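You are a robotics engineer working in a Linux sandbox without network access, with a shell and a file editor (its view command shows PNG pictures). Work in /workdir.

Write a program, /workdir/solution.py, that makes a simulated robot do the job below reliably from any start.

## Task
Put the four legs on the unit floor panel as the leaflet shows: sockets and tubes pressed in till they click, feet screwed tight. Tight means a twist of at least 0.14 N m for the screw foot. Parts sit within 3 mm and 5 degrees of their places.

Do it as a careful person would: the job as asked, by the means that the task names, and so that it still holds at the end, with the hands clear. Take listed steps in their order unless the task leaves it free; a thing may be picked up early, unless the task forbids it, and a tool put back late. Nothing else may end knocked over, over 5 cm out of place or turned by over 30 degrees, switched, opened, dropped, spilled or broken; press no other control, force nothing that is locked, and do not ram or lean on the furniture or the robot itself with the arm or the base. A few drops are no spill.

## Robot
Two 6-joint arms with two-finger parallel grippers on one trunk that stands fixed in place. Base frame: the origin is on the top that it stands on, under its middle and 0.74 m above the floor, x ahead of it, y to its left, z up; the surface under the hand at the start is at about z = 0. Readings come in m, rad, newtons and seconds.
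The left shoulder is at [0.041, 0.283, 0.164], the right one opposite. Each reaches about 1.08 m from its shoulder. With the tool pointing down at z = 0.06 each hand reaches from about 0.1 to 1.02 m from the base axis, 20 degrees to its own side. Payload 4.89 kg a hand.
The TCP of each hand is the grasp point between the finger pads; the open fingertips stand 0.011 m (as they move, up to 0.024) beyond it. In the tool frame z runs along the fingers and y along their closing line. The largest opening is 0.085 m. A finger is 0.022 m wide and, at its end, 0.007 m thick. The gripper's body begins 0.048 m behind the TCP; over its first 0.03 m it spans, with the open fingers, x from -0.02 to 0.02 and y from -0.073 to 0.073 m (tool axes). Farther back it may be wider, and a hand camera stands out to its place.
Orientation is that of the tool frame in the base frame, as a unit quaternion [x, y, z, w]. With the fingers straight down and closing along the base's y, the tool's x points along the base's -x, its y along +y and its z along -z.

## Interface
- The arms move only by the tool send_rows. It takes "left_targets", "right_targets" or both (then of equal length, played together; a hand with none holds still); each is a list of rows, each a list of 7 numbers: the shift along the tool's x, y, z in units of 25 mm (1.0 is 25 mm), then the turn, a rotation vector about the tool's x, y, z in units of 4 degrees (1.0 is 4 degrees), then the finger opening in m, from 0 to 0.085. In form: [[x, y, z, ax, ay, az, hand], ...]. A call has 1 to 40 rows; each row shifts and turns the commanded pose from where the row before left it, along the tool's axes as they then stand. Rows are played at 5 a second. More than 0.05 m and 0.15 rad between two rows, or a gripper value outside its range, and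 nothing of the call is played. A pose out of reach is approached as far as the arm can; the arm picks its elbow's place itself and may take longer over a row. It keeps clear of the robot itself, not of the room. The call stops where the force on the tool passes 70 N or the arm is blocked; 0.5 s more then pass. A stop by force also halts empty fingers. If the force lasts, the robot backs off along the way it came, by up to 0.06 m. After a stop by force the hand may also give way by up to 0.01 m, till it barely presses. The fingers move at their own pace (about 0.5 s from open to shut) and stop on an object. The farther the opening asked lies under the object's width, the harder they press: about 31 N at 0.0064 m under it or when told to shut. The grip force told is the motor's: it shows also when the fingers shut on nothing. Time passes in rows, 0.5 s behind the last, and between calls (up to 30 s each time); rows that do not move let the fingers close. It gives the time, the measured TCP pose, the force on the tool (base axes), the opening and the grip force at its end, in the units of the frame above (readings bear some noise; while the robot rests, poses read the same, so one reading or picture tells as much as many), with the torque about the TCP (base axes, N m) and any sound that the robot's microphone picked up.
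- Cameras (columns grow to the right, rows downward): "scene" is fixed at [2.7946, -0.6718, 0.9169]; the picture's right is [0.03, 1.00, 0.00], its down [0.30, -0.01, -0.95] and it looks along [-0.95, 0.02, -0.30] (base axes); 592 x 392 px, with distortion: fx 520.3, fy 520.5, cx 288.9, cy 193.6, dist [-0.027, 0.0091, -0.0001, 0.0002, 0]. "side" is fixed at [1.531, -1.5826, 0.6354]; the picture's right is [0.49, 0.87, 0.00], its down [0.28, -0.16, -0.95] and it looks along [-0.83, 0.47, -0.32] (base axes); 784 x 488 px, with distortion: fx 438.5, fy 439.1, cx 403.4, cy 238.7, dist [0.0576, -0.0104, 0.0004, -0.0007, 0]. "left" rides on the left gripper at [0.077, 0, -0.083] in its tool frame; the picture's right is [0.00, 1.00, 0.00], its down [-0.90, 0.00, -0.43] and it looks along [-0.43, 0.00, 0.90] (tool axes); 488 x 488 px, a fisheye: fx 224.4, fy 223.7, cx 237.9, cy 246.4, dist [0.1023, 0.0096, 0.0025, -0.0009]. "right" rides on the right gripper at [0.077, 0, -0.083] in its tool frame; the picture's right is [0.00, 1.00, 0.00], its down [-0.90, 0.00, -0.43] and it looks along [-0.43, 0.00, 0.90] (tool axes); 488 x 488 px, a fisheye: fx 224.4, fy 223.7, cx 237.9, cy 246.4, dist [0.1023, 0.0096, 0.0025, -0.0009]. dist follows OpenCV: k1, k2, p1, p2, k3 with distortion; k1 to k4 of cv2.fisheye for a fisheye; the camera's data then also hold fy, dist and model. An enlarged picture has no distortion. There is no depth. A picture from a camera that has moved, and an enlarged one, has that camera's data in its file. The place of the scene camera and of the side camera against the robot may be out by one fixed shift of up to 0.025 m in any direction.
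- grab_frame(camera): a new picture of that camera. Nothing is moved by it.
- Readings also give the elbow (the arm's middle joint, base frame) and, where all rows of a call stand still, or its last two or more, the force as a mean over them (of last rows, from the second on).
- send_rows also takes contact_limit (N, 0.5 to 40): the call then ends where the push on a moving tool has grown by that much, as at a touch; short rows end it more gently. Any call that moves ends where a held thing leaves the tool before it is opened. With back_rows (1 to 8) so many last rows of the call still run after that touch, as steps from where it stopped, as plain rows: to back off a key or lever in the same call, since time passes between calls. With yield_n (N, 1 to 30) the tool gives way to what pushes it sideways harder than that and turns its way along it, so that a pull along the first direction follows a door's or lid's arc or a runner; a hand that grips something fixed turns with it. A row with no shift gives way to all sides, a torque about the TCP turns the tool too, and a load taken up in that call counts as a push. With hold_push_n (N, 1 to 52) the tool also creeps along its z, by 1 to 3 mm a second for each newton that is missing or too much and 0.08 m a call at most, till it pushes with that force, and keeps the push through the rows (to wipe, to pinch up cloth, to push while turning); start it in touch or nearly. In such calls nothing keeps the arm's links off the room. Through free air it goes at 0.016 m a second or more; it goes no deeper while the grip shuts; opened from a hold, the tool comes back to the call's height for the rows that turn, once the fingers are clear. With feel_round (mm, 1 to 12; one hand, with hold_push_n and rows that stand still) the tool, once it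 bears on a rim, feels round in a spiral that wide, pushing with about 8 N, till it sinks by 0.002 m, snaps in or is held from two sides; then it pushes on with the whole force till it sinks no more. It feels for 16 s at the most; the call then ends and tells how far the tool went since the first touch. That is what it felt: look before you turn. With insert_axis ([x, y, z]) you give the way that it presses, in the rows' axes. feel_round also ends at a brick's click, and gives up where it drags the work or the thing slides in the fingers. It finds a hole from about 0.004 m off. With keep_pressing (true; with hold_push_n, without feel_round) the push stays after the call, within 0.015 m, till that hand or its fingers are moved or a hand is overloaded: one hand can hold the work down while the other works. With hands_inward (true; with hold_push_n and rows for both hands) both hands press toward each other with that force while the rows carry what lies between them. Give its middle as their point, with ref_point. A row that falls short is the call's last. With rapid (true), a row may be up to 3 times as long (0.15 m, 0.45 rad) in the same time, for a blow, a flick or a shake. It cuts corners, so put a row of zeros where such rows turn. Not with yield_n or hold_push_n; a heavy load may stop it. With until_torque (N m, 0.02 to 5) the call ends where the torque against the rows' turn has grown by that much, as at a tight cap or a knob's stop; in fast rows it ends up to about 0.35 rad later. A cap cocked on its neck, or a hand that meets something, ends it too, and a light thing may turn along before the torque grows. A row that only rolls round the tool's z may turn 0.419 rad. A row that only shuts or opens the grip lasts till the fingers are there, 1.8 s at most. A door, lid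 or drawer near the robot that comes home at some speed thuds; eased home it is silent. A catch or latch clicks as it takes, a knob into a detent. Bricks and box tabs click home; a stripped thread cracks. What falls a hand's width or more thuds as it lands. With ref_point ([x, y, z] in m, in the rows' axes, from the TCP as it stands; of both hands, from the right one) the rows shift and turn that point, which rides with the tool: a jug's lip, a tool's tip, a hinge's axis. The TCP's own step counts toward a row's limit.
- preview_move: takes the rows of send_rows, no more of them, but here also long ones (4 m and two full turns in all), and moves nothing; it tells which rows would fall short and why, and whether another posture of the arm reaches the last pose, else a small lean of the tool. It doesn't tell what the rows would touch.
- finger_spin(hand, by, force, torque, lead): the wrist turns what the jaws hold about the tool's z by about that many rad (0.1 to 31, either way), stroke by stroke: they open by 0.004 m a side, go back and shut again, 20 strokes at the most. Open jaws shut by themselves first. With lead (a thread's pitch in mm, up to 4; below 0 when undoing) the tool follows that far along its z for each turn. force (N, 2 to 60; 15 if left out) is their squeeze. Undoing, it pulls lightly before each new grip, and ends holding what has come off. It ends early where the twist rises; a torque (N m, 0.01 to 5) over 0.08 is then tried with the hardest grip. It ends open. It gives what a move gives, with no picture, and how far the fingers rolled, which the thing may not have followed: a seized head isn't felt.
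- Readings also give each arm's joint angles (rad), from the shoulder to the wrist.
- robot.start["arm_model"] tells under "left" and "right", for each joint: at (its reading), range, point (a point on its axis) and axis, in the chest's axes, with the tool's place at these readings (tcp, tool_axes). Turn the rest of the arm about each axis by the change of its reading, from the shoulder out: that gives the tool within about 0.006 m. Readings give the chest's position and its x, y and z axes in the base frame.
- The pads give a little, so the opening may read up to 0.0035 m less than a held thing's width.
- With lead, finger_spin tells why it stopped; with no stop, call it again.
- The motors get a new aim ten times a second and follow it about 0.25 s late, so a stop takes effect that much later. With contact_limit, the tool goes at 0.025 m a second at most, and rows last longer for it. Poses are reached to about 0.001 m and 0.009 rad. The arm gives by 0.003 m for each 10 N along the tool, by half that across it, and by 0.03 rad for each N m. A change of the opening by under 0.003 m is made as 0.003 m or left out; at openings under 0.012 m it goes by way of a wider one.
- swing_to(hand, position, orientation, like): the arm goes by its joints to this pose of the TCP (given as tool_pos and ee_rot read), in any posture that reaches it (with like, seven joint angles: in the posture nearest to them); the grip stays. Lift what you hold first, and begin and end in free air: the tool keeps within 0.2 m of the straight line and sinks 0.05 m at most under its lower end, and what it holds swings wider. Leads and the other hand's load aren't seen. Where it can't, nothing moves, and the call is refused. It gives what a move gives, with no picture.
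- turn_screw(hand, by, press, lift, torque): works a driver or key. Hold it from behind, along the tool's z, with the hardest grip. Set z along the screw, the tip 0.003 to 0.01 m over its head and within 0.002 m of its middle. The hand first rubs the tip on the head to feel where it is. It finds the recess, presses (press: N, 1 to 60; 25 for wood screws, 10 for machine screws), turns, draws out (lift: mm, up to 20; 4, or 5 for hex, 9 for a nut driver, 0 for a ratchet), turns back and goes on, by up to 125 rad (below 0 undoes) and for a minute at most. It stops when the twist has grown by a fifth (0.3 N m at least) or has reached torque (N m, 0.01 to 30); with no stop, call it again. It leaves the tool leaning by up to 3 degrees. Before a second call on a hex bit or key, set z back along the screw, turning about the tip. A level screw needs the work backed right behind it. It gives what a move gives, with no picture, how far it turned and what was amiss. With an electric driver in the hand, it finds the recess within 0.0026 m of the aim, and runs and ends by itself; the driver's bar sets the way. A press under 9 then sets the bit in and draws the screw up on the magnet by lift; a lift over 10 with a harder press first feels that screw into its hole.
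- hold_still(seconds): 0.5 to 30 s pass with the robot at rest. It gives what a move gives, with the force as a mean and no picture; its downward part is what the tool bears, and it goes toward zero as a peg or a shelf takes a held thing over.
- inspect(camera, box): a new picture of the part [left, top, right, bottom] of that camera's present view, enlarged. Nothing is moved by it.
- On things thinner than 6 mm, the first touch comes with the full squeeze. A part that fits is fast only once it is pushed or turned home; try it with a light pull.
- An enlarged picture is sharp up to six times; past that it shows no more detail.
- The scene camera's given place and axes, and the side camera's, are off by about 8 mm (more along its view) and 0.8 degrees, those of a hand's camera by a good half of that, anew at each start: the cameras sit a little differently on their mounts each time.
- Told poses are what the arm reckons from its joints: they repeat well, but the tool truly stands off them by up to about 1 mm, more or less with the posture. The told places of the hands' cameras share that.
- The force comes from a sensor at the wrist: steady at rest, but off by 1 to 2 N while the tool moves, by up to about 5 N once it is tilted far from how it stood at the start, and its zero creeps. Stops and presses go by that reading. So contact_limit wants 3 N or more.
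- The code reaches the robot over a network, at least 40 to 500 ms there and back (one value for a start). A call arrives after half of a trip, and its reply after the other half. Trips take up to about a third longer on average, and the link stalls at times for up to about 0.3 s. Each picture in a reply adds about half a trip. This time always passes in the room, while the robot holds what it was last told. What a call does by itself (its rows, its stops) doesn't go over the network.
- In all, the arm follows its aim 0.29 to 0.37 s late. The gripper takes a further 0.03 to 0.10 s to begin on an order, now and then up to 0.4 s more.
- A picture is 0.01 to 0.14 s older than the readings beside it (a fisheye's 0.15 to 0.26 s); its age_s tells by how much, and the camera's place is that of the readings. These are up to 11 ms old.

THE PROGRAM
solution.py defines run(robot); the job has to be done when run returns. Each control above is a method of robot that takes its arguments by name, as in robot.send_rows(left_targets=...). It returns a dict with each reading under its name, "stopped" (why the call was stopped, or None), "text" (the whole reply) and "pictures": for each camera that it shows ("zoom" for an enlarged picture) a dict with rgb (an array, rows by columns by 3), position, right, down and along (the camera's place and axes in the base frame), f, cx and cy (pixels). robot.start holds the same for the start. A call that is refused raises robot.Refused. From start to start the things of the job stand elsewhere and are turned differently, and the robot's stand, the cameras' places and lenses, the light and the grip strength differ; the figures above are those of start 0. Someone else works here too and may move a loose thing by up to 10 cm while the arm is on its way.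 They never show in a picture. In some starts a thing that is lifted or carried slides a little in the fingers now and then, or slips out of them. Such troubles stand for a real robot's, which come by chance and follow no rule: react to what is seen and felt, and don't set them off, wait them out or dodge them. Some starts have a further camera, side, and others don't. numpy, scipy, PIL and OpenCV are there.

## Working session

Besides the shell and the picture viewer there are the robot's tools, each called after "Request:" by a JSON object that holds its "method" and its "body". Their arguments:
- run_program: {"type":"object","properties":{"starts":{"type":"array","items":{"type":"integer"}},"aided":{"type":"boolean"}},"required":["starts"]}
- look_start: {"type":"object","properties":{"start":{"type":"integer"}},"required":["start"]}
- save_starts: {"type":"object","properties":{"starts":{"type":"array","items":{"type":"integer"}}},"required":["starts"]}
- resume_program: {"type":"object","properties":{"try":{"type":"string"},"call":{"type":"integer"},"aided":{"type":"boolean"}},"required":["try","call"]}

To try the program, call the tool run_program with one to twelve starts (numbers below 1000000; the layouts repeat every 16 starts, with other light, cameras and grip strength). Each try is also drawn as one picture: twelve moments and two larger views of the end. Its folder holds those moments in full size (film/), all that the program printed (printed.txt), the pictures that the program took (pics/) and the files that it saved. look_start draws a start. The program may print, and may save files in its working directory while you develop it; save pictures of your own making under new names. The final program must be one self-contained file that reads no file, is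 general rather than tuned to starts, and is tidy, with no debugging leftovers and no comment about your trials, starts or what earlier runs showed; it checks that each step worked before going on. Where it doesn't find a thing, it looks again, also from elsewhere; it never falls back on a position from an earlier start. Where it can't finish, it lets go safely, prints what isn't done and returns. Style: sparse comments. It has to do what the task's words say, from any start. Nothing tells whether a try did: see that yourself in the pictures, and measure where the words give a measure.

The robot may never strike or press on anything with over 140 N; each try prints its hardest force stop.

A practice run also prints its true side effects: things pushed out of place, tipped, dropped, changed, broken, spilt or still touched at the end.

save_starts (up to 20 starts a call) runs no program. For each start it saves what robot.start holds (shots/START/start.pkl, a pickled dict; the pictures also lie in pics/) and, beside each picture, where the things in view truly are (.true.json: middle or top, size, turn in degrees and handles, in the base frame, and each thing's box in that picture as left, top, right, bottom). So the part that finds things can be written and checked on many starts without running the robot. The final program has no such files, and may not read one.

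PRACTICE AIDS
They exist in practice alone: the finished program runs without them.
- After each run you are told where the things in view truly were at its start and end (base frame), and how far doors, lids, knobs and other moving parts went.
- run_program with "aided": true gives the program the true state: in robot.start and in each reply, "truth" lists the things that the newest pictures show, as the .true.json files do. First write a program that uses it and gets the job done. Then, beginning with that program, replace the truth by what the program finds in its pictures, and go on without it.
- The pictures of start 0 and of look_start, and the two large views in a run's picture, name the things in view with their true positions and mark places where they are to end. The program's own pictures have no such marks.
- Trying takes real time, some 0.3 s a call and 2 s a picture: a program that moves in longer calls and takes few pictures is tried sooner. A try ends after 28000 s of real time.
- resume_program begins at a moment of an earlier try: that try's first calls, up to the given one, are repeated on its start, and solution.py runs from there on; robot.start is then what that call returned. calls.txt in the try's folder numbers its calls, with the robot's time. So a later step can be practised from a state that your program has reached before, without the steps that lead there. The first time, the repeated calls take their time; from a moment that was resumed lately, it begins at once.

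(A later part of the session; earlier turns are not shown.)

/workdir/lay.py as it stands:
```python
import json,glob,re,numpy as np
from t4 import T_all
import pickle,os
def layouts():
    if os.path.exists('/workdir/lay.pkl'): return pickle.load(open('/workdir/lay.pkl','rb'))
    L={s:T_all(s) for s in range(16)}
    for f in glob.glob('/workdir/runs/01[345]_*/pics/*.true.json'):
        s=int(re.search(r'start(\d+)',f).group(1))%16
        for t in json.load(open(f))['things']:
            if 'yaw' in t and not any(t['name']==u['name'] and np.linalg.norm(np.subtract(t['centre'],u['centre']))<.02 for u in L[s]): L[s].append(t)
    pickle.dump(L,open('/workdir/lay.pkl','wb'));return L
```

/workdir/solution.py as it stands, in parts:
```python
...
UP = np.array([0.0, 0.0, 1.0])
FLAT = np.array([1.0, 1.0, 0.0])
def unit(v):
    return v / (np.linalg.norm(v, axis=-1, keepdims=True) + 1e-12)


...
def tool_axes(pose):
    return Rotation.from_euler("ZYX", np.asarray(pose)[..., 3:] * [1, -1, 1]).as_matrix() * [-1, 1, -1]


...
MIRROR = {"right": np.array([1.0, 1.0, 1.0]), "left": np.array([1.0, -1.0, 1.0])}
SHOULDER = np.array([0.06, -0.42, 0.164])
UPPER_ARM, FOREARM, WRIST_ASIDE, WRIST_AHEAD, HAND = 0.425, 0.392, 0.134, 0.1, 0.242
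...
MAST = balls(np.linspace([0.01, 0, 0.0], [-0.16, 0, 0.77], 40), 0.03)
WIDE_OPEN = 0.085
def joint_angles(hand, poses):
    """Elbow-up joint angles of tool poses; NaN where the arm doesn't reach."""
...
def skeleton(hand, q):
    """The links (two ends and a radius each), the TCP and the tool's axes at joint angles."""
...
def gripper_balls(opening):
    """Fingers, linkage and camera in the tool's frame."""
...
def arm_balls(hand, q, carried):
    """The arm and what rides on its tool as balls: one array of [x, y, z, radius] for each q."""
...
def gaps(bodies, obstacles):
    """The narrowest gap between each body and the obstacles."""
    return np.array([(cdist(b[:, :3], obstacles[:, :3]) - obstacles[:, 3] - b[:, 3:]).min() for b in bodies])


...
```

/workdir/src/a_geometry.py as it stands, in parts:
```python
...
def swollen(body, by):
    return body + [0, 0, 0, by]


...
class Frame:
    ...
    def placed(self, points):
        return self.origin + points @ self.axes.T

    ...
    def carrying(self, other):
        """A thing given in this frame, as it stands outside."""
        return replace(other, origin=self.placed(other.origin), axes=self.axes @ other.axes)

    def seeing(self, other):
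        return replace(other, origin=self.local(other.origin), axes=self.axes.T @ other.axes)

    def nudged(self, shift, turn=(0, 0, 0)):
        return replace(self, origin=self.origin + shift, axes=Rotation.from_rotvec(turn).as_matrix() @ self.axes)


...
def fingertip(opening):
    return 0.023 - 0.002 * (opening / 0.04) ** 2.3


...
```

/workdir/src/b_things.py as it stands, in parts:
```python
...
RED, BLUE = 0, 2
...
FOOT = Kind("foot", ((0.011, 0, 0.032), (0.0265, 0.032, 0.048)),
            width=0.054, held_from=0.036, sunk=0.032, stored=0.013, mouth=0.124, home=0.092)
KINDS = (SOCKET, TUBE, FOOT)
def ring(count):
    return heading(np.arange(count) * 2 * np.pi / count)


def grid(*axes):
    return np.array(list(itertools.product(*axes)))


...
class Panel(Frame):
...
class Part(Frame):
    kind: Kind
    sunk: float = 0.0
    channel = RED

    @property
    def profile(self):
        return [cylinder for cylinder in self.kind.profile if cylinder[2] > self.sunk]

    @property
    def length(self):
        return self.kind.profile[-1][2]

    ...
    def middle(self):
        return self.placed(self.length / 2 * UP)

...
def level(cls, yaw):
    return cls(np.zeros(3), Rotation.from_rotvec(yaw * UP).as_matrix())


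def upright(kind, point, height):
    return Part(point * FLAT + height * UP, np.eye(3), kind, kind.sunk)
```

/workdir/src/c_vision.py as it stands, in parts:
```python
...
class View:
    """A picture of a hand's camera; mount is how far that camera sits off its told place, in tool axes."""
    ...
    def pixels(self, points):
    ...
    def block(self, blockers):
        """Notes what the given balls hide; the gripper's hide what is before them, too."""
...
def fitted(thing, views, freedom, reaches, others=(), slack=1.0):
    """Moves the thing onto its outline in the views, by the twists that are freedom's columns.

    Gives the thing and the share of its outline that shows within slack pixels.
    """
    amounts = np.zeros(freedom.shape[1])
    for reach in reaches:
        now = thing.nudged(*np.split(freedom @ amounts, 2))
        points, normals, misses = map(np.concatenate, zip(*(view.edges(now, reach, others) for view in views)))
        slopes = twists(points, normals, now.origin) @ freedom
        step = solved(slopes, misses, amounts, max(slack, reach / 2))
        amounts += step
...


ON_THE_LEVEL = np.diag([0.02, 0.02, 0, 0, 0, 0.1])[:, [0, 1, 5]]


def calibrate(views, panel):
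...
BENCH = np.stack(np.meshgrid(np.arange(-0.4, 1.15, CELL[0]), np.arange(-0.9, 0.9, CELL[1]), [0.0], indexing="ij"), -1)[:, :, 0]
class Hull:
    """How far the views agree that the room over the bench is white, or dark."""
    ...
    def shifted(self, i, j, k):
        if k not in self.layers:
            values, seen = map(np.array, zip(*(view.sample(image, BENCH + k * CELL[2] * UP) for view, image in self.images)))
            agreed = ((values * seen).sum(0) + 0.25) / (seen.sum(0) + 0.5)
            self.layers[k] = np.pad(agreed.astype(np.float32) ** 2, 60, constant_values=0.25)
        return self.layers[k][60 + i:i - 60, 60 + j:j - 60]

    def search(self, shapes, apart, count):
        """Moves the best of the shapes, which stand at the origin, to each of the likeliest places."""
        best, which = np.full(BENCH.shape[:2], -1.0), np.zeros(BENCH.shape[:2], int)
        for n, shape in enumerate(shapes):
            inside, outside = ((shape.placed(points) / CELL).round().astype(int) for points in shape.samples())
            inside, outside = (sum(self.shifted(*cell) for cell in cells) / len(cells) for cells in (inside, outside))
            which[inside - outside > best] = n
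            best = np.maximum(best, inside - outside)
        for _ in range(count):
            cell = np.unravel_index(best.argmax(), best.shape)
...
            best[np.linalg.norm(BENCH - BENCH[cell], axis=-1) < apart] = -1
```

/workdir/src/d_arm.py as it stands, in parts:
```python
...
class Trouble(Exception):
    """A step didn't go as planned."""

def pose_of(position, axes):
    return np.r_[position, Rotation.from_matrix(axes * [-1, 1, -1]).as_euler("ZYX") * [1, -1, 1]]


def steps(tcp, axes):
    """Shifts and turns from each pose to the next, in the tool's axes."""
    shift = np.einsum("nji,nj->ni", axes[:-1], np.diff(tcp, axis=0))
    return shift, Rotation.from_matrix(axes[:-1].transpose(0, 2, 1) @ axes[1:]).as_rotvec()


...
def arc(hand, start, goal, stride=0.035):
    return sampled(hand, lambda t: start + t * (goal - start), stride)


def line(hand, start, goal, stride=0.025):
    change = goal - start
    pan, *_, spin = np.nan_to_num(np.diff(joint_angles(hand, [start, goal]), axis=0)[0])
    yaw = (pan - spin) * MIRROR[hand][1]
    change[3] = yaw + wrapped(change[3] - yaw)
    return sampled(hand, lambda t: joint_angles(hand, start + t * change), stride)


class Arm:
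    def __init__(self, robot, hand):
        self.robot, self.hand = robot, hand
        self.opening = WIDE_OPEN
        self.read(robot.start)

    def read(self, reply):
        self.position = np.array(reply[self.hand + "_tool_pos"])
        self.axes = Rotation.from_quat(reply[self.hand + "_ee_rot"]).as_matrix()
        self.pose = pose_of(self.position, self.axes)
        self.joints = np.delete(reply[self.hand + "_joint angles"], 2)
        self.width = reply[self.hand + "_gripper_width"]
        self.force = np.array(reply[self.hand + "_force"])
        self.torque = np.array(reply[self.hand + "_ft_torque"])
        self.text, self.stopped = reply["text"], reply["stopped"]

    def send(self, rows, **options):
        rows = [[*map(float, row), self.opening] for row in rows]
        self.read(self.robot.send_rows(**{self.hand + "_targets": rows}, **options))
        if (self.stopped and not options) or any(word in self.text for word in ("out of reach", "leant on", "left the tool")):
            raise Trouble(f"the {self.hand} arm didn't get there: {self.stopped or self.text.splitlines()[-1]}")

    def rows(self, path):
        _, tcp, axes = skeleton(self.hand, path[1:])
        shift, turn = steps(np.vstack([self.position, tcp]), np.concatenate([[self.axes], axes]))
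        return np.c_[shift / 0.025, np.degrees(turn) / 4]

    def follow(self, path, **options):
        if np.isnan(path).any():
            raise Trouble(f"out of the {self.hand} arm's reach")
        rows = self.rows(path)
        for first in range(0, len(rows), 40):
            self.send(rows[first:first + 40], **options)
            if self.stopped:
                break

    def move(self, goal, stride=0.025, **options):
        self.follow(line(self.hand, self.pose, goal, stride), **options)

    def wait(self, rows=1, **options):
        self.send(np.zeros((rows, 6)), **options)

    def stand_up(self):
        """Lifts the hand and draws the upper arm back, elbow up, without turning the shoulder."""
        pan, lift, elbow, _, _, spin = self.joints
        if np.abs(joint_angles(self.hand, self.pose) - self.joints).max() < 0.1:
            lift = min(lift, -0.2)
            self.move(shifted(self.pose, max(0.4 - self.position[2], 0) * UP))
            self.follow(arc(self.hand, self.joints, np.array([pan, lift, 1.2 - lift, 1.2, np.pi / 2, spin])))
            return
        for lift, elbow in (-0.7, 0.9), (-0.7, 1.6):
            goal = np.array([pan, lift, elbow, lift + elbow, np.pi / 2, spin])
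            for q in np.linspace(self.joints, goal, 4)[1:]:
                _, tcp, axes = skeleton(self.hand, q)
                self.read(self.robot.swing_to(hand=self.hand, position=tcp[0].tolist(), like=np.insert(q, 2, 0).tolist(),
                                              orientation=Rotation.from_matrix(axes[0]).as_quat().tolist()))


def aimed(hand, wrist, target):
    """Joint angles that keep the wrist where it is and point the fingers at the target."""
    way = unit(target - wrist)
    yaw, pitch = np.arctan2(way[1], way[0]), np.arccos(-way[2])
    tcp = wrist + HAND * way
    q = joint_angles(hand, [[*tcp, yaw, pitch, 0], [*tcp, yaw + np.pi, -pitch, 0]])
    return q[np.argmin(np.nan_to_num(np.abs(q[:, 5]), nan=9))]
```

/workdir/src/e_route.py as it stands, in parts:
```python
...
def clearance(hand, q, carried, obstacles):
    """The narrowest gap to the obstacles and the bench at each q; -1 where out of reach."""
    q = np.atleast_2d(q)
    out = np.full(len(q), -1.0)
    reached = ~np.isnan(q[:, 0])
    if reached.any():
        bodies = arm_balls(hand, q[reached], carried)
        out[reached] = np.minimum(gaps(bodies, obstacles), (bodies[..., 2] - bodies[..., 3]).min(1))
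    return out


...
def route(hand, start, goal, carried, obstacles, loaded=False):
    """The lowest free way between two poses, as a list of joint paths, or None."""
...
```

```bash
cd /workdir && python3 - <<'EOF'
s=open('src/d_arm.py').read()
a=s.index("def pose_of");b=s.index("def steps")
s=s[:a]+s[b:]
a=s.index("class Arm:");b=s.index("    def stand_up")
s=s[:a]+'''class Arm:
    def __init__(self, robot, hand):
        self.robot, self.hand = robot, hand
        self.opening = WIDE_OPEN
        self.held = None
        self.mount = np.zeros(6)
        self.clicks = 0
        self.read(robot.start)

    def read(self, reply):
        hand = self.hand
        self.tool = Frame(np.array(reply[hand + "_tool_pos"]), Rotation.from_quat(reply[hand + "_ee_rot"]).as_matrix())
        self.joints = np.delete(reply[hand + "_joint angles"], 2)
        self.width = reply[hand + "_gripper_width"]
        self.twist = reply[hand + "_ft_torque"][2]
        self.text, self.stopped = reply["text"], reply["stopped"]
        self.clicks += "snap" in self.text

    def carried(self):
        if self.held is None:
            return gripper_balls(self.opening)
        return np.vstack([gripper_balls(self.held.kind.width), self.held.balls()])

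    def balls(self):
        return arm_balls(self.hand, self.joints, gripper_balls(self.width))[0]

    def send(self, rows, **options):
        rows = [[*map(float, row), self.opening] for row in rows]
        self.read(self.robot.send_rows(**{self.hand + "_targets": rows}, **options))
        if self.held and self.width < self.held.kind.width - 0.008:
            name, self.held = self.held.kind.name, None
            raise Trouble(f"the {name} has left the {self.hand} hand")
        if (self.stopped and not options) or "out of reach" in self.text or "leant on" in self.text:
            raise Trouble(f"the {self.hand} arm didn't get there: {self.stopped or self.text.splitlines()[-1]}")

    def follow(self, path, **options):
        if np.isnan(path).any():
            raise Trouble(f"out of the {self.hand} arm's reach")
        for first in range(1, len(path), 40):
            _, tcp, axes = skeleton(self.hand, path[first:first + 40])
            shift, turn = steps(np.vstack([self.tool.origin, tcp]), np.concatenate([[self.tool.axes], axes]))
            self.send(np.c_[shift / 0.025, np.degrees(turn) / 4], **options)
            if self.stopped:
                break

    def move(self, goal, stride=0.025, **options):
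        self.follow(line(self.hand, self.tool.pose, goal.pose, stride), **options)

    def wait(self, rows=1, **options):
        self.send(np.zeros((rows, 6)), **options)

    def fingers(self, opening):
        self.opening = opening
        self.wait(2)

    def roll(self, angle, step, **options):
        rows = int(np.ceil(abs(angle) / step))
        self.send([[0, 0, 0, 0, 0, np.degrees(angle / rows) / 4]] * rows, **options)

'''+s[b:]
s=s.replace("joint_angles(self.hand, self.pose)","joint_angles(self.hand, self.tool.pose)").replace("self.move(shifted(self.pose, max(0.4 - self.position[2], 0) * UP))","self.move(self.tool.nudged(max(0.4 - self.tool.origin[2], 0) * UP))")
open('src/d_arm.py','w').write(s)
s=open('src/e_route.py').read()
s=s.replace("        out[reached] = np.minimum(gaps(bodies, obstacles), (bodies[..., 2] - bodies[..., 3]).min(1))",
"""        floor = np.where(bodies[..., 3] > 0.015, 0.02, -0.01)   # only fingers and parts go down among the boards
        out[reached] = np.minimum(gaps(bodies, obstacles), (bodies[..., 2] - bodies[..., 3] - floor).min(1))""")
open('src/e_route.py','w').write(s)
s=open('src/c_vision.py').read()
s=s.replace("""    Gives the thing and the share of its outline that shows within slack pixels.
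""","""    Gives the thing and the share of its outline that shows within slack pixels (NaN if out of sight).
""")
s=s.replace("""    return thing.nudged(*np.split(freedom @ amounts, 2)), np.sum(np.abs(misses - slopes @ step) < slack) / max(len(misses), 30)
""","""    share = np.mean(np.abs(misses - slopes @ step) < slack) if len(misses) > 15 else np.nan
    return thing.nudged(*np.split(freedom @ amounts, 2)), share
""")
s=s.replace("ON_THE_LEVEL = np.diag([0.02, 0.02, 0, 0, 0, 0.1])[:, [0, 1, 5]]","ON_THE_LEVEL = np.diag([0.02, 0.02, 0, 0, 0, 0.1])[:, [0, 1, 5]]\nSIDEWAYS = np.diag([0.01, 0.01, 0, 0, 0, 0])[:, :2]\nANY_WAY = np.diag([0.01, 0.01, 0.01, 0.3, 0.3, 0.3])")
s=s.replace("""            yield shapes[which[cell]].nudged(BENCH[cell]), best[cell]
""","""            yield shapes[which[cell]].nudged(BENCH[cell])
""")
open('src/c_vision.py','w').write(s)
EOF
cat > src/f_bench.py <<'EOF'


# ---------------------------------------------------------------- knowing where things are

PARKS = np.array([[0.33, -0.68, 0.45], [0.22, -0.24, 0.55]])
FIRST_SIGHTS = np.array([[0.15, -0.3, 0], [0.15, 0.15, 0], [0.6, 0.15, 0], [0.65, -0.35, 0]])
ALL_ROUND = (-2.4, -0.8, 0.8, 2.4)


def resting(kind):
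    """Ways in which a fallen part may stand or lie on the bench, the panel or a board."""
    poses = []
    for tilt in np.radians([0, 28, 62, 90, 106, 180]):
        for way in ring(12 if 0 < tilt < 3 else 1):
            lowest = min(z * np.cos(tilt) - radius * np.sin(tilt) for radius, *ends in kind.profile for z in ends)
            part = Part(np.zeros(3), Rotation.from_rotvec(tilt * way).as_matrix(), kind)
            poses += [part.nudged((floor - lowest) * UP - part.middle * FLAT) for floor in (0, 0.018, 0.04)]
    return poses


class Bench:
    """The arms, and what their cameras have shown."""

    def __init__(self, robot):
        self.robot = robot
        self.arms = [Arm(robot, hand) for hand in ("left", "right")]
        self.panel, self.stands, self.loose = None, [], []
        self.legs = [[], [], [], []]

    def other(self, arm):
        return self.arms[arm is self.arms[0]]

    def hole(self, index):
        return self.panel.placed(Panel.holes[index])

    def parts(self):
        return self.loose + [upright(kind, self.hole(n), kind.home) for n, leg in enumerate(self.legs) for kind in leg]

    def missing(self, kind):
        return 4 - sum(part.kind is kind for part in self.parts() + [arm.held for arm in self.arms if arm.held])

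    def obstacles(self, arm, but=None):
        things = [thing.balls() for thing in self.stands + self.parts() if thing is not but]
        return np.vstack([MAST, PEDESTAL[self.other(arm).hand], *things])

    def travel(self, arm, goal):
        """Takes a free way to the goal; tells whether there is one."""
        obstacles = np.vstack([self.obstacles(arm), self.other(arm).balls()])
        if clearance(arm.hand, joint_angles(arm.hand, goal.pose), arm.carried(), obstacles)[0] < 0.004:
            return False
        legs = route(arm.hand, arm.tool.pose, goal.pose, arm.carried(), obstacles, loaded=bool(arm.held))
        for leg in legs or []:
            arm.follow(leg)
        return legs is not None

    def park(self, arm):
        for place in PARKS * MIRROR[arm.hand]:
            if np.linalg.norm(arm.tool.origin - place) < 0.01 or self.travel(arm, Frame(place, tool_axes(np.zeros(6)))):
                arm.parked = arm.balls()
                return

    def look(self, arm):
        arm.wait()
        picture = self.robot.grab_frame(camera=arm.hand)["pictures"][arm.hand]
        blockers = [MAST, *PEDESTAL.values(), swollen(arm.balls(), 0.002), self.other(arm).balls()]
        return View(picture, arm.tool.axes, arm.mount, np.vstack(blockers))

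    def look_round(self, arm, point, height, spins=ALL_ROUND):
        """Views from above the point, or as near as the arm gets, with the wrist at each of the spins."""
        self.park(self.other(arm))
        inward = unit((SHOULDER * MIRROR[arm.hand] - point) * FLAT)
        obstacles = np.vstack([self.obstacles(arm), self.other(arm).balls()])
        for back, up in sorted(grid([0, 0.05, 0.1, 0.2], [0, 0.05, 0.11, 0.17, 0.23]), key=sum):
            q = joint_angles(arm.hand, np.r_[point * FLAT + back * inward + (height + up) * UP, 0, 0, 0])
            stops = [np.r_[q[0, :5], spin] for spin in spins]
            if clearance(arm.hand, np.linspace(stops[0], stops[-1], 12), arm.carried(), obstacles).min() < 0.012:
                continue
            _, tcp, axes = skeleton(arm.hand, stops[0])
            if self.travel(arm, Frame(tcp[0], axes[0])):
                views = [self.look(arm)]
                for stop in stops[1:]:
                    arm.follow(arc(arm.hand, arm.joints, stop))
                    views.append(self.look(arm))
                return views
        return []

    def first_look(self, arm):
        """Views all over the bench, by the wrist alone, since nothing is known yet to steer round."""
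        home, wrist, views = arm.joints, arm.tool.placed(-HAND * UP), []
        for target in FIRST_SIGHTS * MIRROR[arm.hand]:
            q = aimed(arm.hand, wrist, target)
            if not np.isnan(q).any():
                arm.follow(arc(arm.hand, arm.joints, q))
                views.append(self.look(arm))
        arm.follow(arc(arm.hand, arm.joints, home))
        return views

    def find_stands(self, views, slack=2):
        """Keeps the stands that are in place or out of sight, and adds the ones that show elsewhere."""
        self.stands = [stand for stand in self.stands if not fitted(stand, views, ON_THE_LEVEL / 20, [4], slack=3)[1] < 0.4]
        shapes = [level(Stand, yaw) for yaw in np.radians(np.arange(0, 360, 3))]
        for guess in Hull(views, View.whiteness).search(shapes, 0.1, 14):
            stand, share = fitted(guess, views, ON_THE_LEVEL, (10, 6, 4), slack=slack)
            if share > 0.62 and all(np.linalg.norm(stand.origin - known.origin) > 0.15 for known in self.stands):
                self.stands.append(stand)
        for view in views:
            for stand in self.stands:
                view.block(swollen(stand.balls(), 0.01))

    def find_panel(self, views, slack=1.5):
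        """Looks for the panel where it was, then everywhere; tells whether it has been seen."""
        def guesses():
            if self.panel:
                yield self.panel
            yaw = np.arctan2(*self.panel.axes[1::-1, 0]) if self.panel else 0
            shapes = [level(Panel, yaw + turn) for turn in np.radians(np.arange(-90, 90, 3))]
            yield from Hull(views, View.whiteness).search(shapes, 0.03, 3)

        for guess in guesses():
            legs = [upright(kind, guess.placed(hole), kind.home) for hole, leg in zip(Panel.holes, self.legs) for kind in leg]
            panel, share = fitted(guess, views, ON_THE_LEVEL, (10, 6, 4, 3, 2), legs + self.loose + self.in_hand(), slack)
            if share > 0.62:
                self.panel = panel
                return True
        return False

    def in_hand(self):
        return [arm.tool.carrying(arm.held) for arm in self.arms if arm.held]

    def refit(self, part, views, reaches=(6, 4, 3, 2)):
        others = [other for other in self.parts() if other is not part and np.linalg.norm(other.middle - part.middle) < 0.3]
        return fitted(part, views, ANY_WAY if part.fallen else SIDEWAYS, reaches, others)

    def find_parts(self, views, fallen):
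        """Forgets the loose parts that are seen to be gone, and looks for all that are missing."""
        self.loose = [part for part in self.loose if not self.refit(part, views, (3, 2))[1] < 0.5]
        hull = Hull(views, View.darkness)
        for anyhow in (False, True)[:1 + fallen]:
            finds = []
            for kind in filter(self.missing, KINDS):
                shapes = resting(kind) if anyhow else [upright(kind, np.zeros(3), kind.stored)]
                for guess in hull.search(shapes, 0.025, 24):
                    if self.is_free(guess):
                        finds.append(self.refit(replace(guess, fallen=anyhow), views))
            for part, _ in sorted((find for find in finds if find[1] > 0.66), key=lambda find: -find[1]):
                if self.missing(part.kind) and self.is_free(part):
                    self.loose.append(part)

    def is_free(self, part):
        """Whether a part could be there: before the robot, and not inside something else."""
        bulk = np.vstack([MAST, *PEDESTAL.values(), *(stand.balls() for stand in self.stands)])
        apart = all(np.linalg.norm(part.middle - other.middle) > 0.03 for other in self.parts())
        return part.middle[0] > 0.1 and apart and gaps([balls(part.middle, 0.01)], bulk)[0] > 0

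    def survey(self, places, fallen=True):
        """Looks round the places in turn, till the panel and every part are accounted for."""
        views, seen = [], False
        along, across = self.panel.axes.T[:2]
        around = [self.panel.origin + step for step in (0 * along, 0.35 * along, -0.35 * along, 0.2 * across, -0.2 * across)]
        for place in [*places, *around]:
            for arm in sorted(self.arms, key=lambda arm: np.linalg.norm(arm.tool.origin - place) - bool(arm.held)):
                fresh = self.look_round(arm, place, 0.24)
                if fresh:
                    views += fresh
                    self.find_stands(fresh)
                    seen = self.find_panel(views) or seen
                    self.find_parts(views, fallen)
                    break
            if seen and not any(map(self.missing, KINDS)):
                return

    def calibrate(self, arm, far_views):
        """Learns how the arm's camera sits, from views round the panel, and gives those."""
        for _ in range(3):
            views = self.look_round(arm, self.panel.origin, 0.19)
            views += self.look_round(arm, self.panel.origin, 0.32, (1.6, 0, -1.6))
            arm.mount[:] = 0
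            if views and self.find_panel(views[-3:], slack=6):
                panel = calibrate(views + far_views, self.panel)
                if min(fitted(panel, [view], ON_THE_LEVEL / 50, [3], slack=2)[1] for view in views) > 0.75:
                    self.panel = panel
                    return views
        raise Trouble(f"the {arm.hand} camera gets no good view of the panel")

    def explore(self):
        for arm in self.arms:
            arm.stand_up()
        for _ in range(3):
            far = [self.first_look(arm) for arm in self.arms]
            self.find_stands(far[0] + far[1], slack=3)
            if self.find_panel(far[0] + far[1], slack=4):
                break
        else:
            raise Trouble("the panel is nowhere to be seen")
        views = sum((self.calibrate(arm, own) for arm, own in zip(self.arms[::-1], far[::-1])), far[0] + far[1])
        self.stands = []
        self.find_stands(views)
        self.find_parts(views, fallen=False)
        if any(map(self.missing, KINDS)):
            self.survey([])
EOF
cat > src/g_plan.py <<'EOF'


# ---------------------------------------------------------------- choosing hand and grip

SPINS = np.radians(np.arange(0, 360, 15))
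LEANS = np.radians([0, 15, 25, 35, 45])
ROOM = 0.022        # the fingers open so much wider than a part
STAND_OFF = 0.07    # a part is aimed from so far above its hole
LOOK_FROM = 0.1     # and looked at from so far before it is taken
CARRY = 0.07        # the height of its lowest point on the way
TCP = Frame(np.zeros(3), np.eye(3))


def grip(kind, lean):
    """The tool in a part's frame."""
    axes = tool_axes([0, 0, 0, 0, lean, 0])
    pad = (kind.held_from + 0.008 * np.cos(lean) + 0.011 * abs(np.sin(lean))) * UP
    return Frame(pad - (fingertip(kind.width) - 0.008) * axes[:, 2], axes)


def spun(part, angle):
    return part.nudged(0, angle * part.axes[:, 2])


def backed(tool, by):
    return tool.nudged(-by * tool.axes[:, 2])


def lift(part):
    return max(CARRY - part.balls()[:, 2].min(), 0.03) * UP


def effort(arm, choices, width, obstacles):
    """For each choice (a list of tool frames) a cost for how tight it is, and the wrist's spin."""
    q = joint_angles(arm.hand, [tool.pose for choice in choices for tool in choice])
    room = clearance(arm.hand, q, gripper_balls(width + ROOM), obstacles).reshape(len(choices), -1).min(1)
    spin = np.nan_to_num(q[::len(choices[0]), 5])
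    return np.where(room > 0.008, 30 * np.maximum(0.025 - room, 0) + 0.05 * spin**2, np.inf), spin


@dataclass
class Plan:
    cost: float
    arm: Arm = None
    part: Part = None
    spin: float = 0.0
    lean: float = 0.0
    hole: int = 0


class Planner(Bench):
    def surroundings(self, arm, but=None):
        return np.vstack([self.obstacles(arm, but), self.other(arm).parked])

    def taking(self, arm, part, lean):
        tools = [spun(part, spin).carrying(grip(part.kind, lean)) for spin in SPINS]
        choices = [[tool, backed(tool, 0.04), backed(tool, LOOK_FROM), tool.nudged(lift(part))] for tool in tools]
        return effort(arm, choices, part.kind.width, self.surroundings(arm, but=part))

    def putting(self, arm, kind, hole, held_by):
        tools = [spun(upright(kind, self.hole(hole), kind.home), spin).carrying(held_by) for spin in SPINS]
        choices = [[tool, backed(tool, STAND_OFF), tool.nudged((kind.mouth - kind.home + STAND_OFF) * UP)] for tool in tools]
        return effort(arm, choices, kind.width, self.surroundings(arm))

    def open_holes(self, kind):
        return [n for n, leg in enumerate(self.legs) if len(leg) == KINDS.index(kind)]

    def plans(self, kind, leans):
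        """One plan for each loose part of a kind, each to a hole of its own, with as little lean as will do."""
        parts, holes = [part for part in self.loose if part.kind is kind], self.open_holes(kind)
        best = {(part, hole): Plan(np.inf) for part in parts for hole in holes}
        for size in leans:
            for arm, lean in itertools.product(self.arms, {-size, size}):
                puts = {hole: self.putting(arm, kind, hole, grip(kind, lean)) for hole in holes}
                extra = 3 * size + 0.3 * (lean > 0) + 0.3 * (arm is not self.working)
                for part in parts:
                    take, take_spin = self.taking(arm, part, lean)
                    for hole, (put, put_spin) in puts.items():
                        costs = take + (put + 0.05 * np.abs(take_spin[:, None] - put_spin)).min(1) + extra
                        costs += 2 * np.sum((part.middle - self.hole(hole))[:2] ** 2)
                        if costs.min() < best[part, hole].cost:
                            best[part, hole] = Plan(costs.min(), arm, part, SPINS[costs.argmin()], lean, hole)
            matches = ([best[pair] for pair in zip(parts, order)] for order in itertools.permutations(holes, len(parts)))
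            plans = min(matches, key=lambda plans: sum(min(plan.cost, 100) for plan in plans))
            if all(plan.arm for plan in plans):
                break
        return plans
EOF
cat > src/h_job.py <<'EOF'


# ---------------------------------------------------------------- the job

TIGHT = 0.2


class Job(Planner):
    working = None

    def use(self, arm):
        self.park(self.other(arm))
        self.working = arm

    def go(self, arm, goal):
        if not self.travel(arm, goal):
            raise Trouble(f"no free way for the {arm.hand} arm")

    def pick(self, plan):
        arm, part = plan.arm, plan.part
        self.use(arm)
        self.focus = part.middle
        arm.opening = part.kind.width + ROOM
        for _ in range(3):
            self.go(arm, backed(spun(part, plan.spin).carrying(grip(part.kind, plan.lean)), LOOK_FROM))
            seen, share = self.refit(part, [self.look(arm)], (10, 7, 5, 3, 2))
            if not share > 0.55:
                raise Trouble(f"the {part.kind.name} isn't where it was")
            moved = np.linalg.norm(seen.middle - part.middle)
            part.origin, part.axes = seen.origin, seen.axes
            if moved < 0.005:
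                break
        tool = spun(part, plan.spin).carrying(grip(part.kind, plan.lean))
        arm.move(backed(tool, LOOK_FROM - 0.02))
        arm.move(tool, stride=0.005, contact_limit=6)
        if arm.stopped:
            raise Trouble(f"the fingers met something on their way to the {part.kind.name}")
        arm.fingers(0)
        if abs(arm.width - part.kind.width) > 0.005:
            raise Trouble(f"the fingers didn't close on the {part.kind.name}")
        self.loose.remove(part)
        arm.held = arm.tool.seeing(Part(part.origin, part.axes, part.kind))
        arm.held.origin[1] = 0
        arm.move(arm.tool.nudged(lift(part)), stride=0.012)

    def aim(self, arm, hole):
        """From above the hole: corrects how the part sits in the fingers, and gives the hole's place."""
        view = self.look(arm)
        if not self.find_panel([view]):
            raise Trouble("the panel isn't where it was")
        target = self.hole(hole)
        return target

    def insert(self, arm, hole):
        kind = arm.held.kind
        costs, spins = self.putting(arm, kind, hole, arm.held.seeing(TCP))
        spin = SPINS[np.argmin(costs + 0.05 * np.abs(spins - arm.joints[5]))]
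        self.focus = self.hole(hole)

        def at(point, height):
            return spun(upright(kind, point, height), spin).carrying(arm.held.seeing(TCP))

        def entered():
            return arm.tool.placed(arm.held.origin)[2] < kind.mouth - 0.006

        self.go(arm, at(self.hole(hole), kind.mouth + STAND_OFF))
        for attempt in range(4):
            target = self.aim(arm, hole)
            arm.move(at(target, kind.mouth + 0.03))
            arm.move(at(target, kind.mouth + 0.008), stride=0.012)
            arm.move(at(target, kind.home - 0.003), stride=0.002, contact_limit=5)
            down = (-UP @ arm.tool.axes).tolist()
            if attempt and not entered():
                arm.wait(5, hold_push_n=8, feel_round=4, insert_axis=down)
            if entered() and (kind is FOOT or self.press(arm, down)):
                break
            print(f"the {kind.name} didn't go in; aiming again")
            arm.move(at(target, kind.mouth + STAND_OFF), stride=0.012)
        else:
            raise Trouble(f"the {kind.name} doesn't go in")
        self.legs[hole].append(kind)
        self.let_go(arm)

    def press(self, arm, down):
        clicks = arm.clicks
        for push in 24, 32:
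            arm.wait(8, hold_push_n=push, insert_axis=down)
            if arm.clicks > clicks:
                return True
        return False

    def let_go(self, arm):
        arm.held = None
        arm.fingers(min(arm.width + ROOM, WIDE_OPEN))
        arm.move(backed(arm.tool, STAND_OFF))

    def screw(self, hole):
        """Turns a foot down stroke by stroke, till its twist says that it is tight."""
        self.focus = self.hole(hole)
        for arm in sorted(self.arms, key=lambda arm: arm is not self.working):
            costs, spins = self.putting(arm, FOOT, hole, grip(FOOT, 0))
            if np.isfinite(costs).mean() > 0.85:
                break
        else:
            raise Trouble("no hand can turn the foot")
        self.use(arm)
        sense = MIRROR[arm.hand][1]
        spin = SPINS[np.argmin(np.where(np.isfinite(costs), spins * sense, 9))]

        def at(height):
            return spun(upright(FOOT, self.hole(hole), height), spin).carrying(grip(FOOT, 0))

        arm.opening = FOOT.width + ROOM
        self.go(arm, at(FOOT.mouth + 0.04))
        if not self.find_panel([self.look(arm)]):
            raise Trouble("the panel isn't where it was")
        arm.move(at(FOOT.mouth + 0.01))
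        arm.move(at(FOOT.home + 0.012), stride=0.005, contact_limit=6)
        if arm.stopped:
            raise Trouble("the fingers met something on their way to the foot")
        for _ in range(7):
            if self.stroke(arm, sense):
                self.tight.add(hole)
                return self.let_go(arm)
            arm.fingers(FOOT.width + 0.012)
            arm.roll(-2.8 - arm.joints[5] * sense, 0.35)
        raise Trouble("the foot doesn't come tight")

    def stroke(self, arm, sense):
        def twist():
            readings = []
            for _ in range(2):
                arm.wait()
                readings.append(arm.twist)
            return np.mean(readings)

        zero = twist()
        arm.fingers(0)
        if abs(arm.width - FOOT.width) > 0.005:
            raise Trouble("the fingers didn't close on the foot")
        while True:
            left, now = 2.9 - arm.joints[5] * sense, twist() - zero
            if now > TIGHT:
                return True
            if now > 0.06 and left > 0.04:
                arm.roll(0.04, 0.04)
            elif left > 0.8:
                arm.roll(min(left - 0.5, 5.2), 0.135, hold_push_n=4, until_torque=0.08)
            else:
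                return False

    def fit(self, kind):
        holder = next((arm for arm in self.arms if arm.held), None)
        if not holder:
            plans = [plan for plan in self.plans(kind, LEANS) if plan.arm]
            if not plans:
                raise Trouble(f"no {kind.name} is within reach")
            self.plan = min(plans, key=lambda plan: plan.cost)
            self.pick(self.plan)
        self.insert(self.plan.arm, self.plan.hole)

    def recover(self):
        arm = self.working
        if not arm.held:
            arm.fingers(min(arm.width + ROOM, WIDE_OPEN))
        where = arm.tool.origin
        if where[2] < 0.2:
            arm.move(arm.tool.nudged(0.06 * UP), stride=0.012)
        self.survey([where, self.focus])

    def work(self):
        self.tight = set()
        self.explore()
        for arm in self.arms:
            self.park(arm)
        setbacks = 0
        while len(self.tight) < 4:
            try:
                slack = [n for n, leg in enumerate(self.legs) if FOOT in leg and n not in self.tight]
                if slack:
                    self.screw(slack[0])
                else:
                    self.fit(KINDS[min(map(len, self.legs))])
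            except Trouble as trouble:
                print(trouble)
                setbacks += 1
                if setbacks > 3:
                    raise
                self.recover()


def run(robot):
    job = Job(robot)
    try:
        job.work()
        print("done")
    except Trouble as trouble:
        print("not done:", trouble)
EOF
python3 - <<'EOF'
s=open('/workdir/src/b_things.py').read()
s=s.replace("    sunk: float = 0.0\n    channel = RED","    sunk: float = 0.0\n    fallen: bool = False\n    channel = RED")
open('/workdir/src/b_things.py','w').write(s)
EOF
cat > dbg.py <<'EOF'


# ======== development wrapper (not part of the final program)
import pickle,time,traceback,builtins
np.set_printoptions(suppress=True,precision=4,linewidth=200)
class _R:
    def __init__(s,r): s.r=r;s.start=r.start;s.Refused=r.Refused;s.n=0;s.t=0;s.truth=None;s.last=r.start
    def __getattr__(s,name):
        def call(**k):
            o=getattr(s.r,name)(**k);s.n+=1;s.t=o.get('time_s',s.t)
            if name=='grab_frame': s.truth=o.get('truth')
            if 'left_tool_pos' in o: s.last=o
            opts={a:b for a,b in k.items() if 'targets' not in a and a!='insert_axis'}
            if name=='send_rows' and (opts or o['stopped'] or 'heard' in o['text']):
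                h='left' if 'left_targets' in k else 'right'
                hd=[l for l in o['text'].splitlines() if 'heard' in l or 'since the first' in l]
                _log(f"   {h[0]} {opts} p={np.array(o[h+'_tool_pos'])} F={np.round(o[h+'_force'],1)} Tz={o[h+'_ft_torque'][2]} w={o[h+'_gripper_width']} {(o['stopped'] or '')[:40]} {hd or ''}")
            return o
        return call
_rob=None;_job=None
def _log(*a): builtins.print(f'[{_rob.n} {_rob.t:.0f}s]',*a)
def print(*a): _log('>>',*a)
def _wrap(cls,name,fmt):
    f=getattr(cls,name)
    def g(self,*a,**k):
        r=f(self,*a,**k)
        try: m=fmt(self,r,*a,**k)
        except Exception as e: m='fmt '+repr(e)
        if m: _log(name,m)
        return r
    setattr(cls,name,g)
def _pre(cls,name,fmt):
    f=getattr(cls,name)
    def g(self,*a,**k):
        m=fmt(self,*a,**k)
        if m: _log(name,m)
        return f(self,*a,**k)
    setattr(cls,name,g)
def _state(job):
    return dict(panel=job.panel and (job.panel.origin,job.panel.axes),stands=[(s.origin,s.axes) for s in job.stands],
        loose=[(p.origin,p.axes,p.kind.name,p.sunk,p.fallen) for p in job.loose],legs=[len(l) for l in job.legs],
        arms=[dict(mount=a.mount.copy(),held=a.held and (a.held.origin,a.held.axes,a.held.kind.name),opening=a.opening,joints=a.joints,width=a.width,tool=(a.tool.origin,a.tool.axes)) for a in job.arms],
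        tight=set(getattr(job,'tight',())),truth=_rob.truth,n=_rob.n,extra={k:v for k,v in vars(job).items() if k in('focus',)})
def _saved(job,r,arm):
    s=_state(job);s['hand']=arm.hand;s['caller']=traceback.extract_stack()[-3].name
    pickle.dump(s,open(f'state_{_rob.n:04d}.pkl','wb'))
def _yaw(t): return round(float(np.degrees(np.arctan2(t.axes[1,0],t.axes[0,0]))),1)
_wrap(Bench,'look',_saved)
_wrap(Bench,'calibrate',lambda s,r,arm,v:f'{arm.hand} {arm.mount*1000} views {len(r)}')
_wrap(Bench,'find_stands',lambda s,r,*a,**k:[(x.origin[:2],_yaw(x)) for x in s.stands])
_wrap(Bench,'find_parts',lambda s,r,*a,**k:f'missing {[s.missing(k) for k in KINDS]} '+str([(p.kind.name,p.middle,p.axes[:,2]) for p in s.loose if p.fallen]))
_pre(Job,'pick',lambda s,p:f'{p.part.kind.name} {p.part.middle} {p.arm.hand} spin {np.degrees(p.spin):.0f} lean {np.degrees(p.lean):.0f} hole {p.hole} cost {p.cost:.2f}')
_pre(Job,'screw',lambda s,h:f'hole {h}')
_pre(Bench,'survey',lambda s,p,**k:f'{p}')
_run=run
def run(robot):
    global _rob
    _rob=_R(robot)
    try: _run(_rob)
    except Exception: builtins.print(traceback.format_exc())
    _log('end')
EOF
cat > mk.sh <<'EOF'
#!/bin/bash
cd /workdir && cat src/*.py "$@" > solution.py && python3 -c "import solution" && wc -l solution.py
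EOF
chmod +x mk.sh; ./mk.sh dbg.py
cat > tp1.py <<'EOF'
import numpy as np,time,sys
from solution import *
from lay import layouts
def fake(s):
    L=layouts()[s]
    J=Job.__new__(Job);J.legs=[[],[],[],[]];J.arms=[]
    for h,pk in(('left',0),('right',1)):
        a=Arm.__new__(Arm);a.hand=h;a.held=None;a.opening=a.width=0.085;J.arms.append(a)
    mk=lambda cls,u:level(cls,np.radians(u['yaw'])).nudged(np.array(u['centre'])*FLAT)
    J.panel=[mk(Panel,u) for u in L if u['name']=='unit floor panel'][0]
    J.stands=[mk(Stand,u) for u in L if u['name']=='unit floor leaflet']+([level(Stand,np.pi).nudged(np.array([.146,.168,0]))] if s==11 else [])
    J.loose=[upright(k,np.array(u['centre']),k.stored) for u in L for k in KINDS if k.name in u['name']]
    for a in J.arms:
        for p in PARKS*MIRROR[a.hand]:
            q=joint_angles(a.hand,np.r_[p,0,0,0])
            if clearance(a.hand,q,gripper_balls(.085),J.obstacles(a))[0]>0.004: break
        a.joints=q[0];a.parked=a.balls();a.tool=Frame(p,tool_axes(np.zeros(6)))
    return J
if __name__=='__main__':
  for s in map(int,sys.argv[1:]) if sys.argv[1:] else range(16):
    J=fake(s);t=time.time();out=[]
    n=len(J.loose)
    for k in KINDS:
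        for p in J.plans(k,LEANS):
            out.append(f"{p.arm.hand[0]}{np.degrees(p.lean):+.0f}" if p.arm else 'XXX')
        J.loose=[p for p in J.loose if p.kind is not k]
        for l in J.legs: l.append(k)
        out.append('|')
    sys.stdout.write(f"{s} n={n} {' '.join(out)} {time.time()-t:.1f}\n")
EOF
python3 tp1.py
```

```text
1193 solution.py
0 n=12 XXX l+25 XXX l+35 | XXX l-0 l+35 l-0 | l-0 r-0 l-0 l-0 | 5.5
1 n=12 r+15 r-0 l+35 l-15 | l+35 r-0 l-15 l-0 | r-0 r-0 r-0 r-0 | 4.6
2 n=12 XXX l+25 XXX l+25 | r-45 r-0 r-15 l-0 | r-0 r-0 r-0 r-0 | 5.5
3 n=12 r+25 r-0 l+35 l-15 | l-35 r-0 l-15 r-0 | r-0 r-0 r-0 r-0 | 4.7
4 n=12 r+25 r-0 l+35 l+15 | l-45 r-0 l+15 l-0 | r-0 r-0 r-0 r-0 | 5.0
5 n=12 l+35 l-15 l+35 l+15 | l+45 l-0 l+15 r-0 | r-0 r-0 r-0 r-0 | 5.0
6 n=12 l-45 l+15 l-45 l+15 | l+45 r-0 l+15 r-0 | r-0 r-0 r-0 r-0 | 5.6
7 n=12 l+35 l-15 l+35 l-15 | l-35 l-0 l-15 l-0 | r-0 r-0 l-0 r-0 | 4.6
8 n=12 l-45 l+15 l+35 l+15 | l+45 l-0 l+15 l-0 | l-0 r-0 l-0 l-0 | 6.0
9 n=12 r-0 r-0 r-0 r-0 | r+15 l-0 l-0 l-0 | l-0 l-15 r-0 l-15 | 2.2
10 n=12 l-0 r-0 r-0 l-0 | l-15 l-0 l-0 l-0 | l-0 l-15 l-0 l-15 | 2.3
11 n=12 r-0 r-0 r-0 r-0 | r+15 r+25 r-0 l-15 | r-0 r-0 r-0 l-0 | 2.1
12 n=12 l+25 l-0 l+25 l-15 | l-25 l-0 l-15 l-0 | l-0 r-0 l-0 l-0 | 3.7
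13 n=12 r-0 r-0 r-0 r-0 | l-0 l-0 l-0 l-0 | l-0 l-15 l-0 l-15 | 1.6
14 n=12 XXX l+25 XXX l+25 | XXX r-0 l+25 l-0 | r-0 r-0 l-0 r-0 | 5.8
15 n=12 r-0 r-0 r-0 r-0 | l-15 l-0 l-0 l-0 | l-0 l-15 r-0 l-15 | 2.3
```

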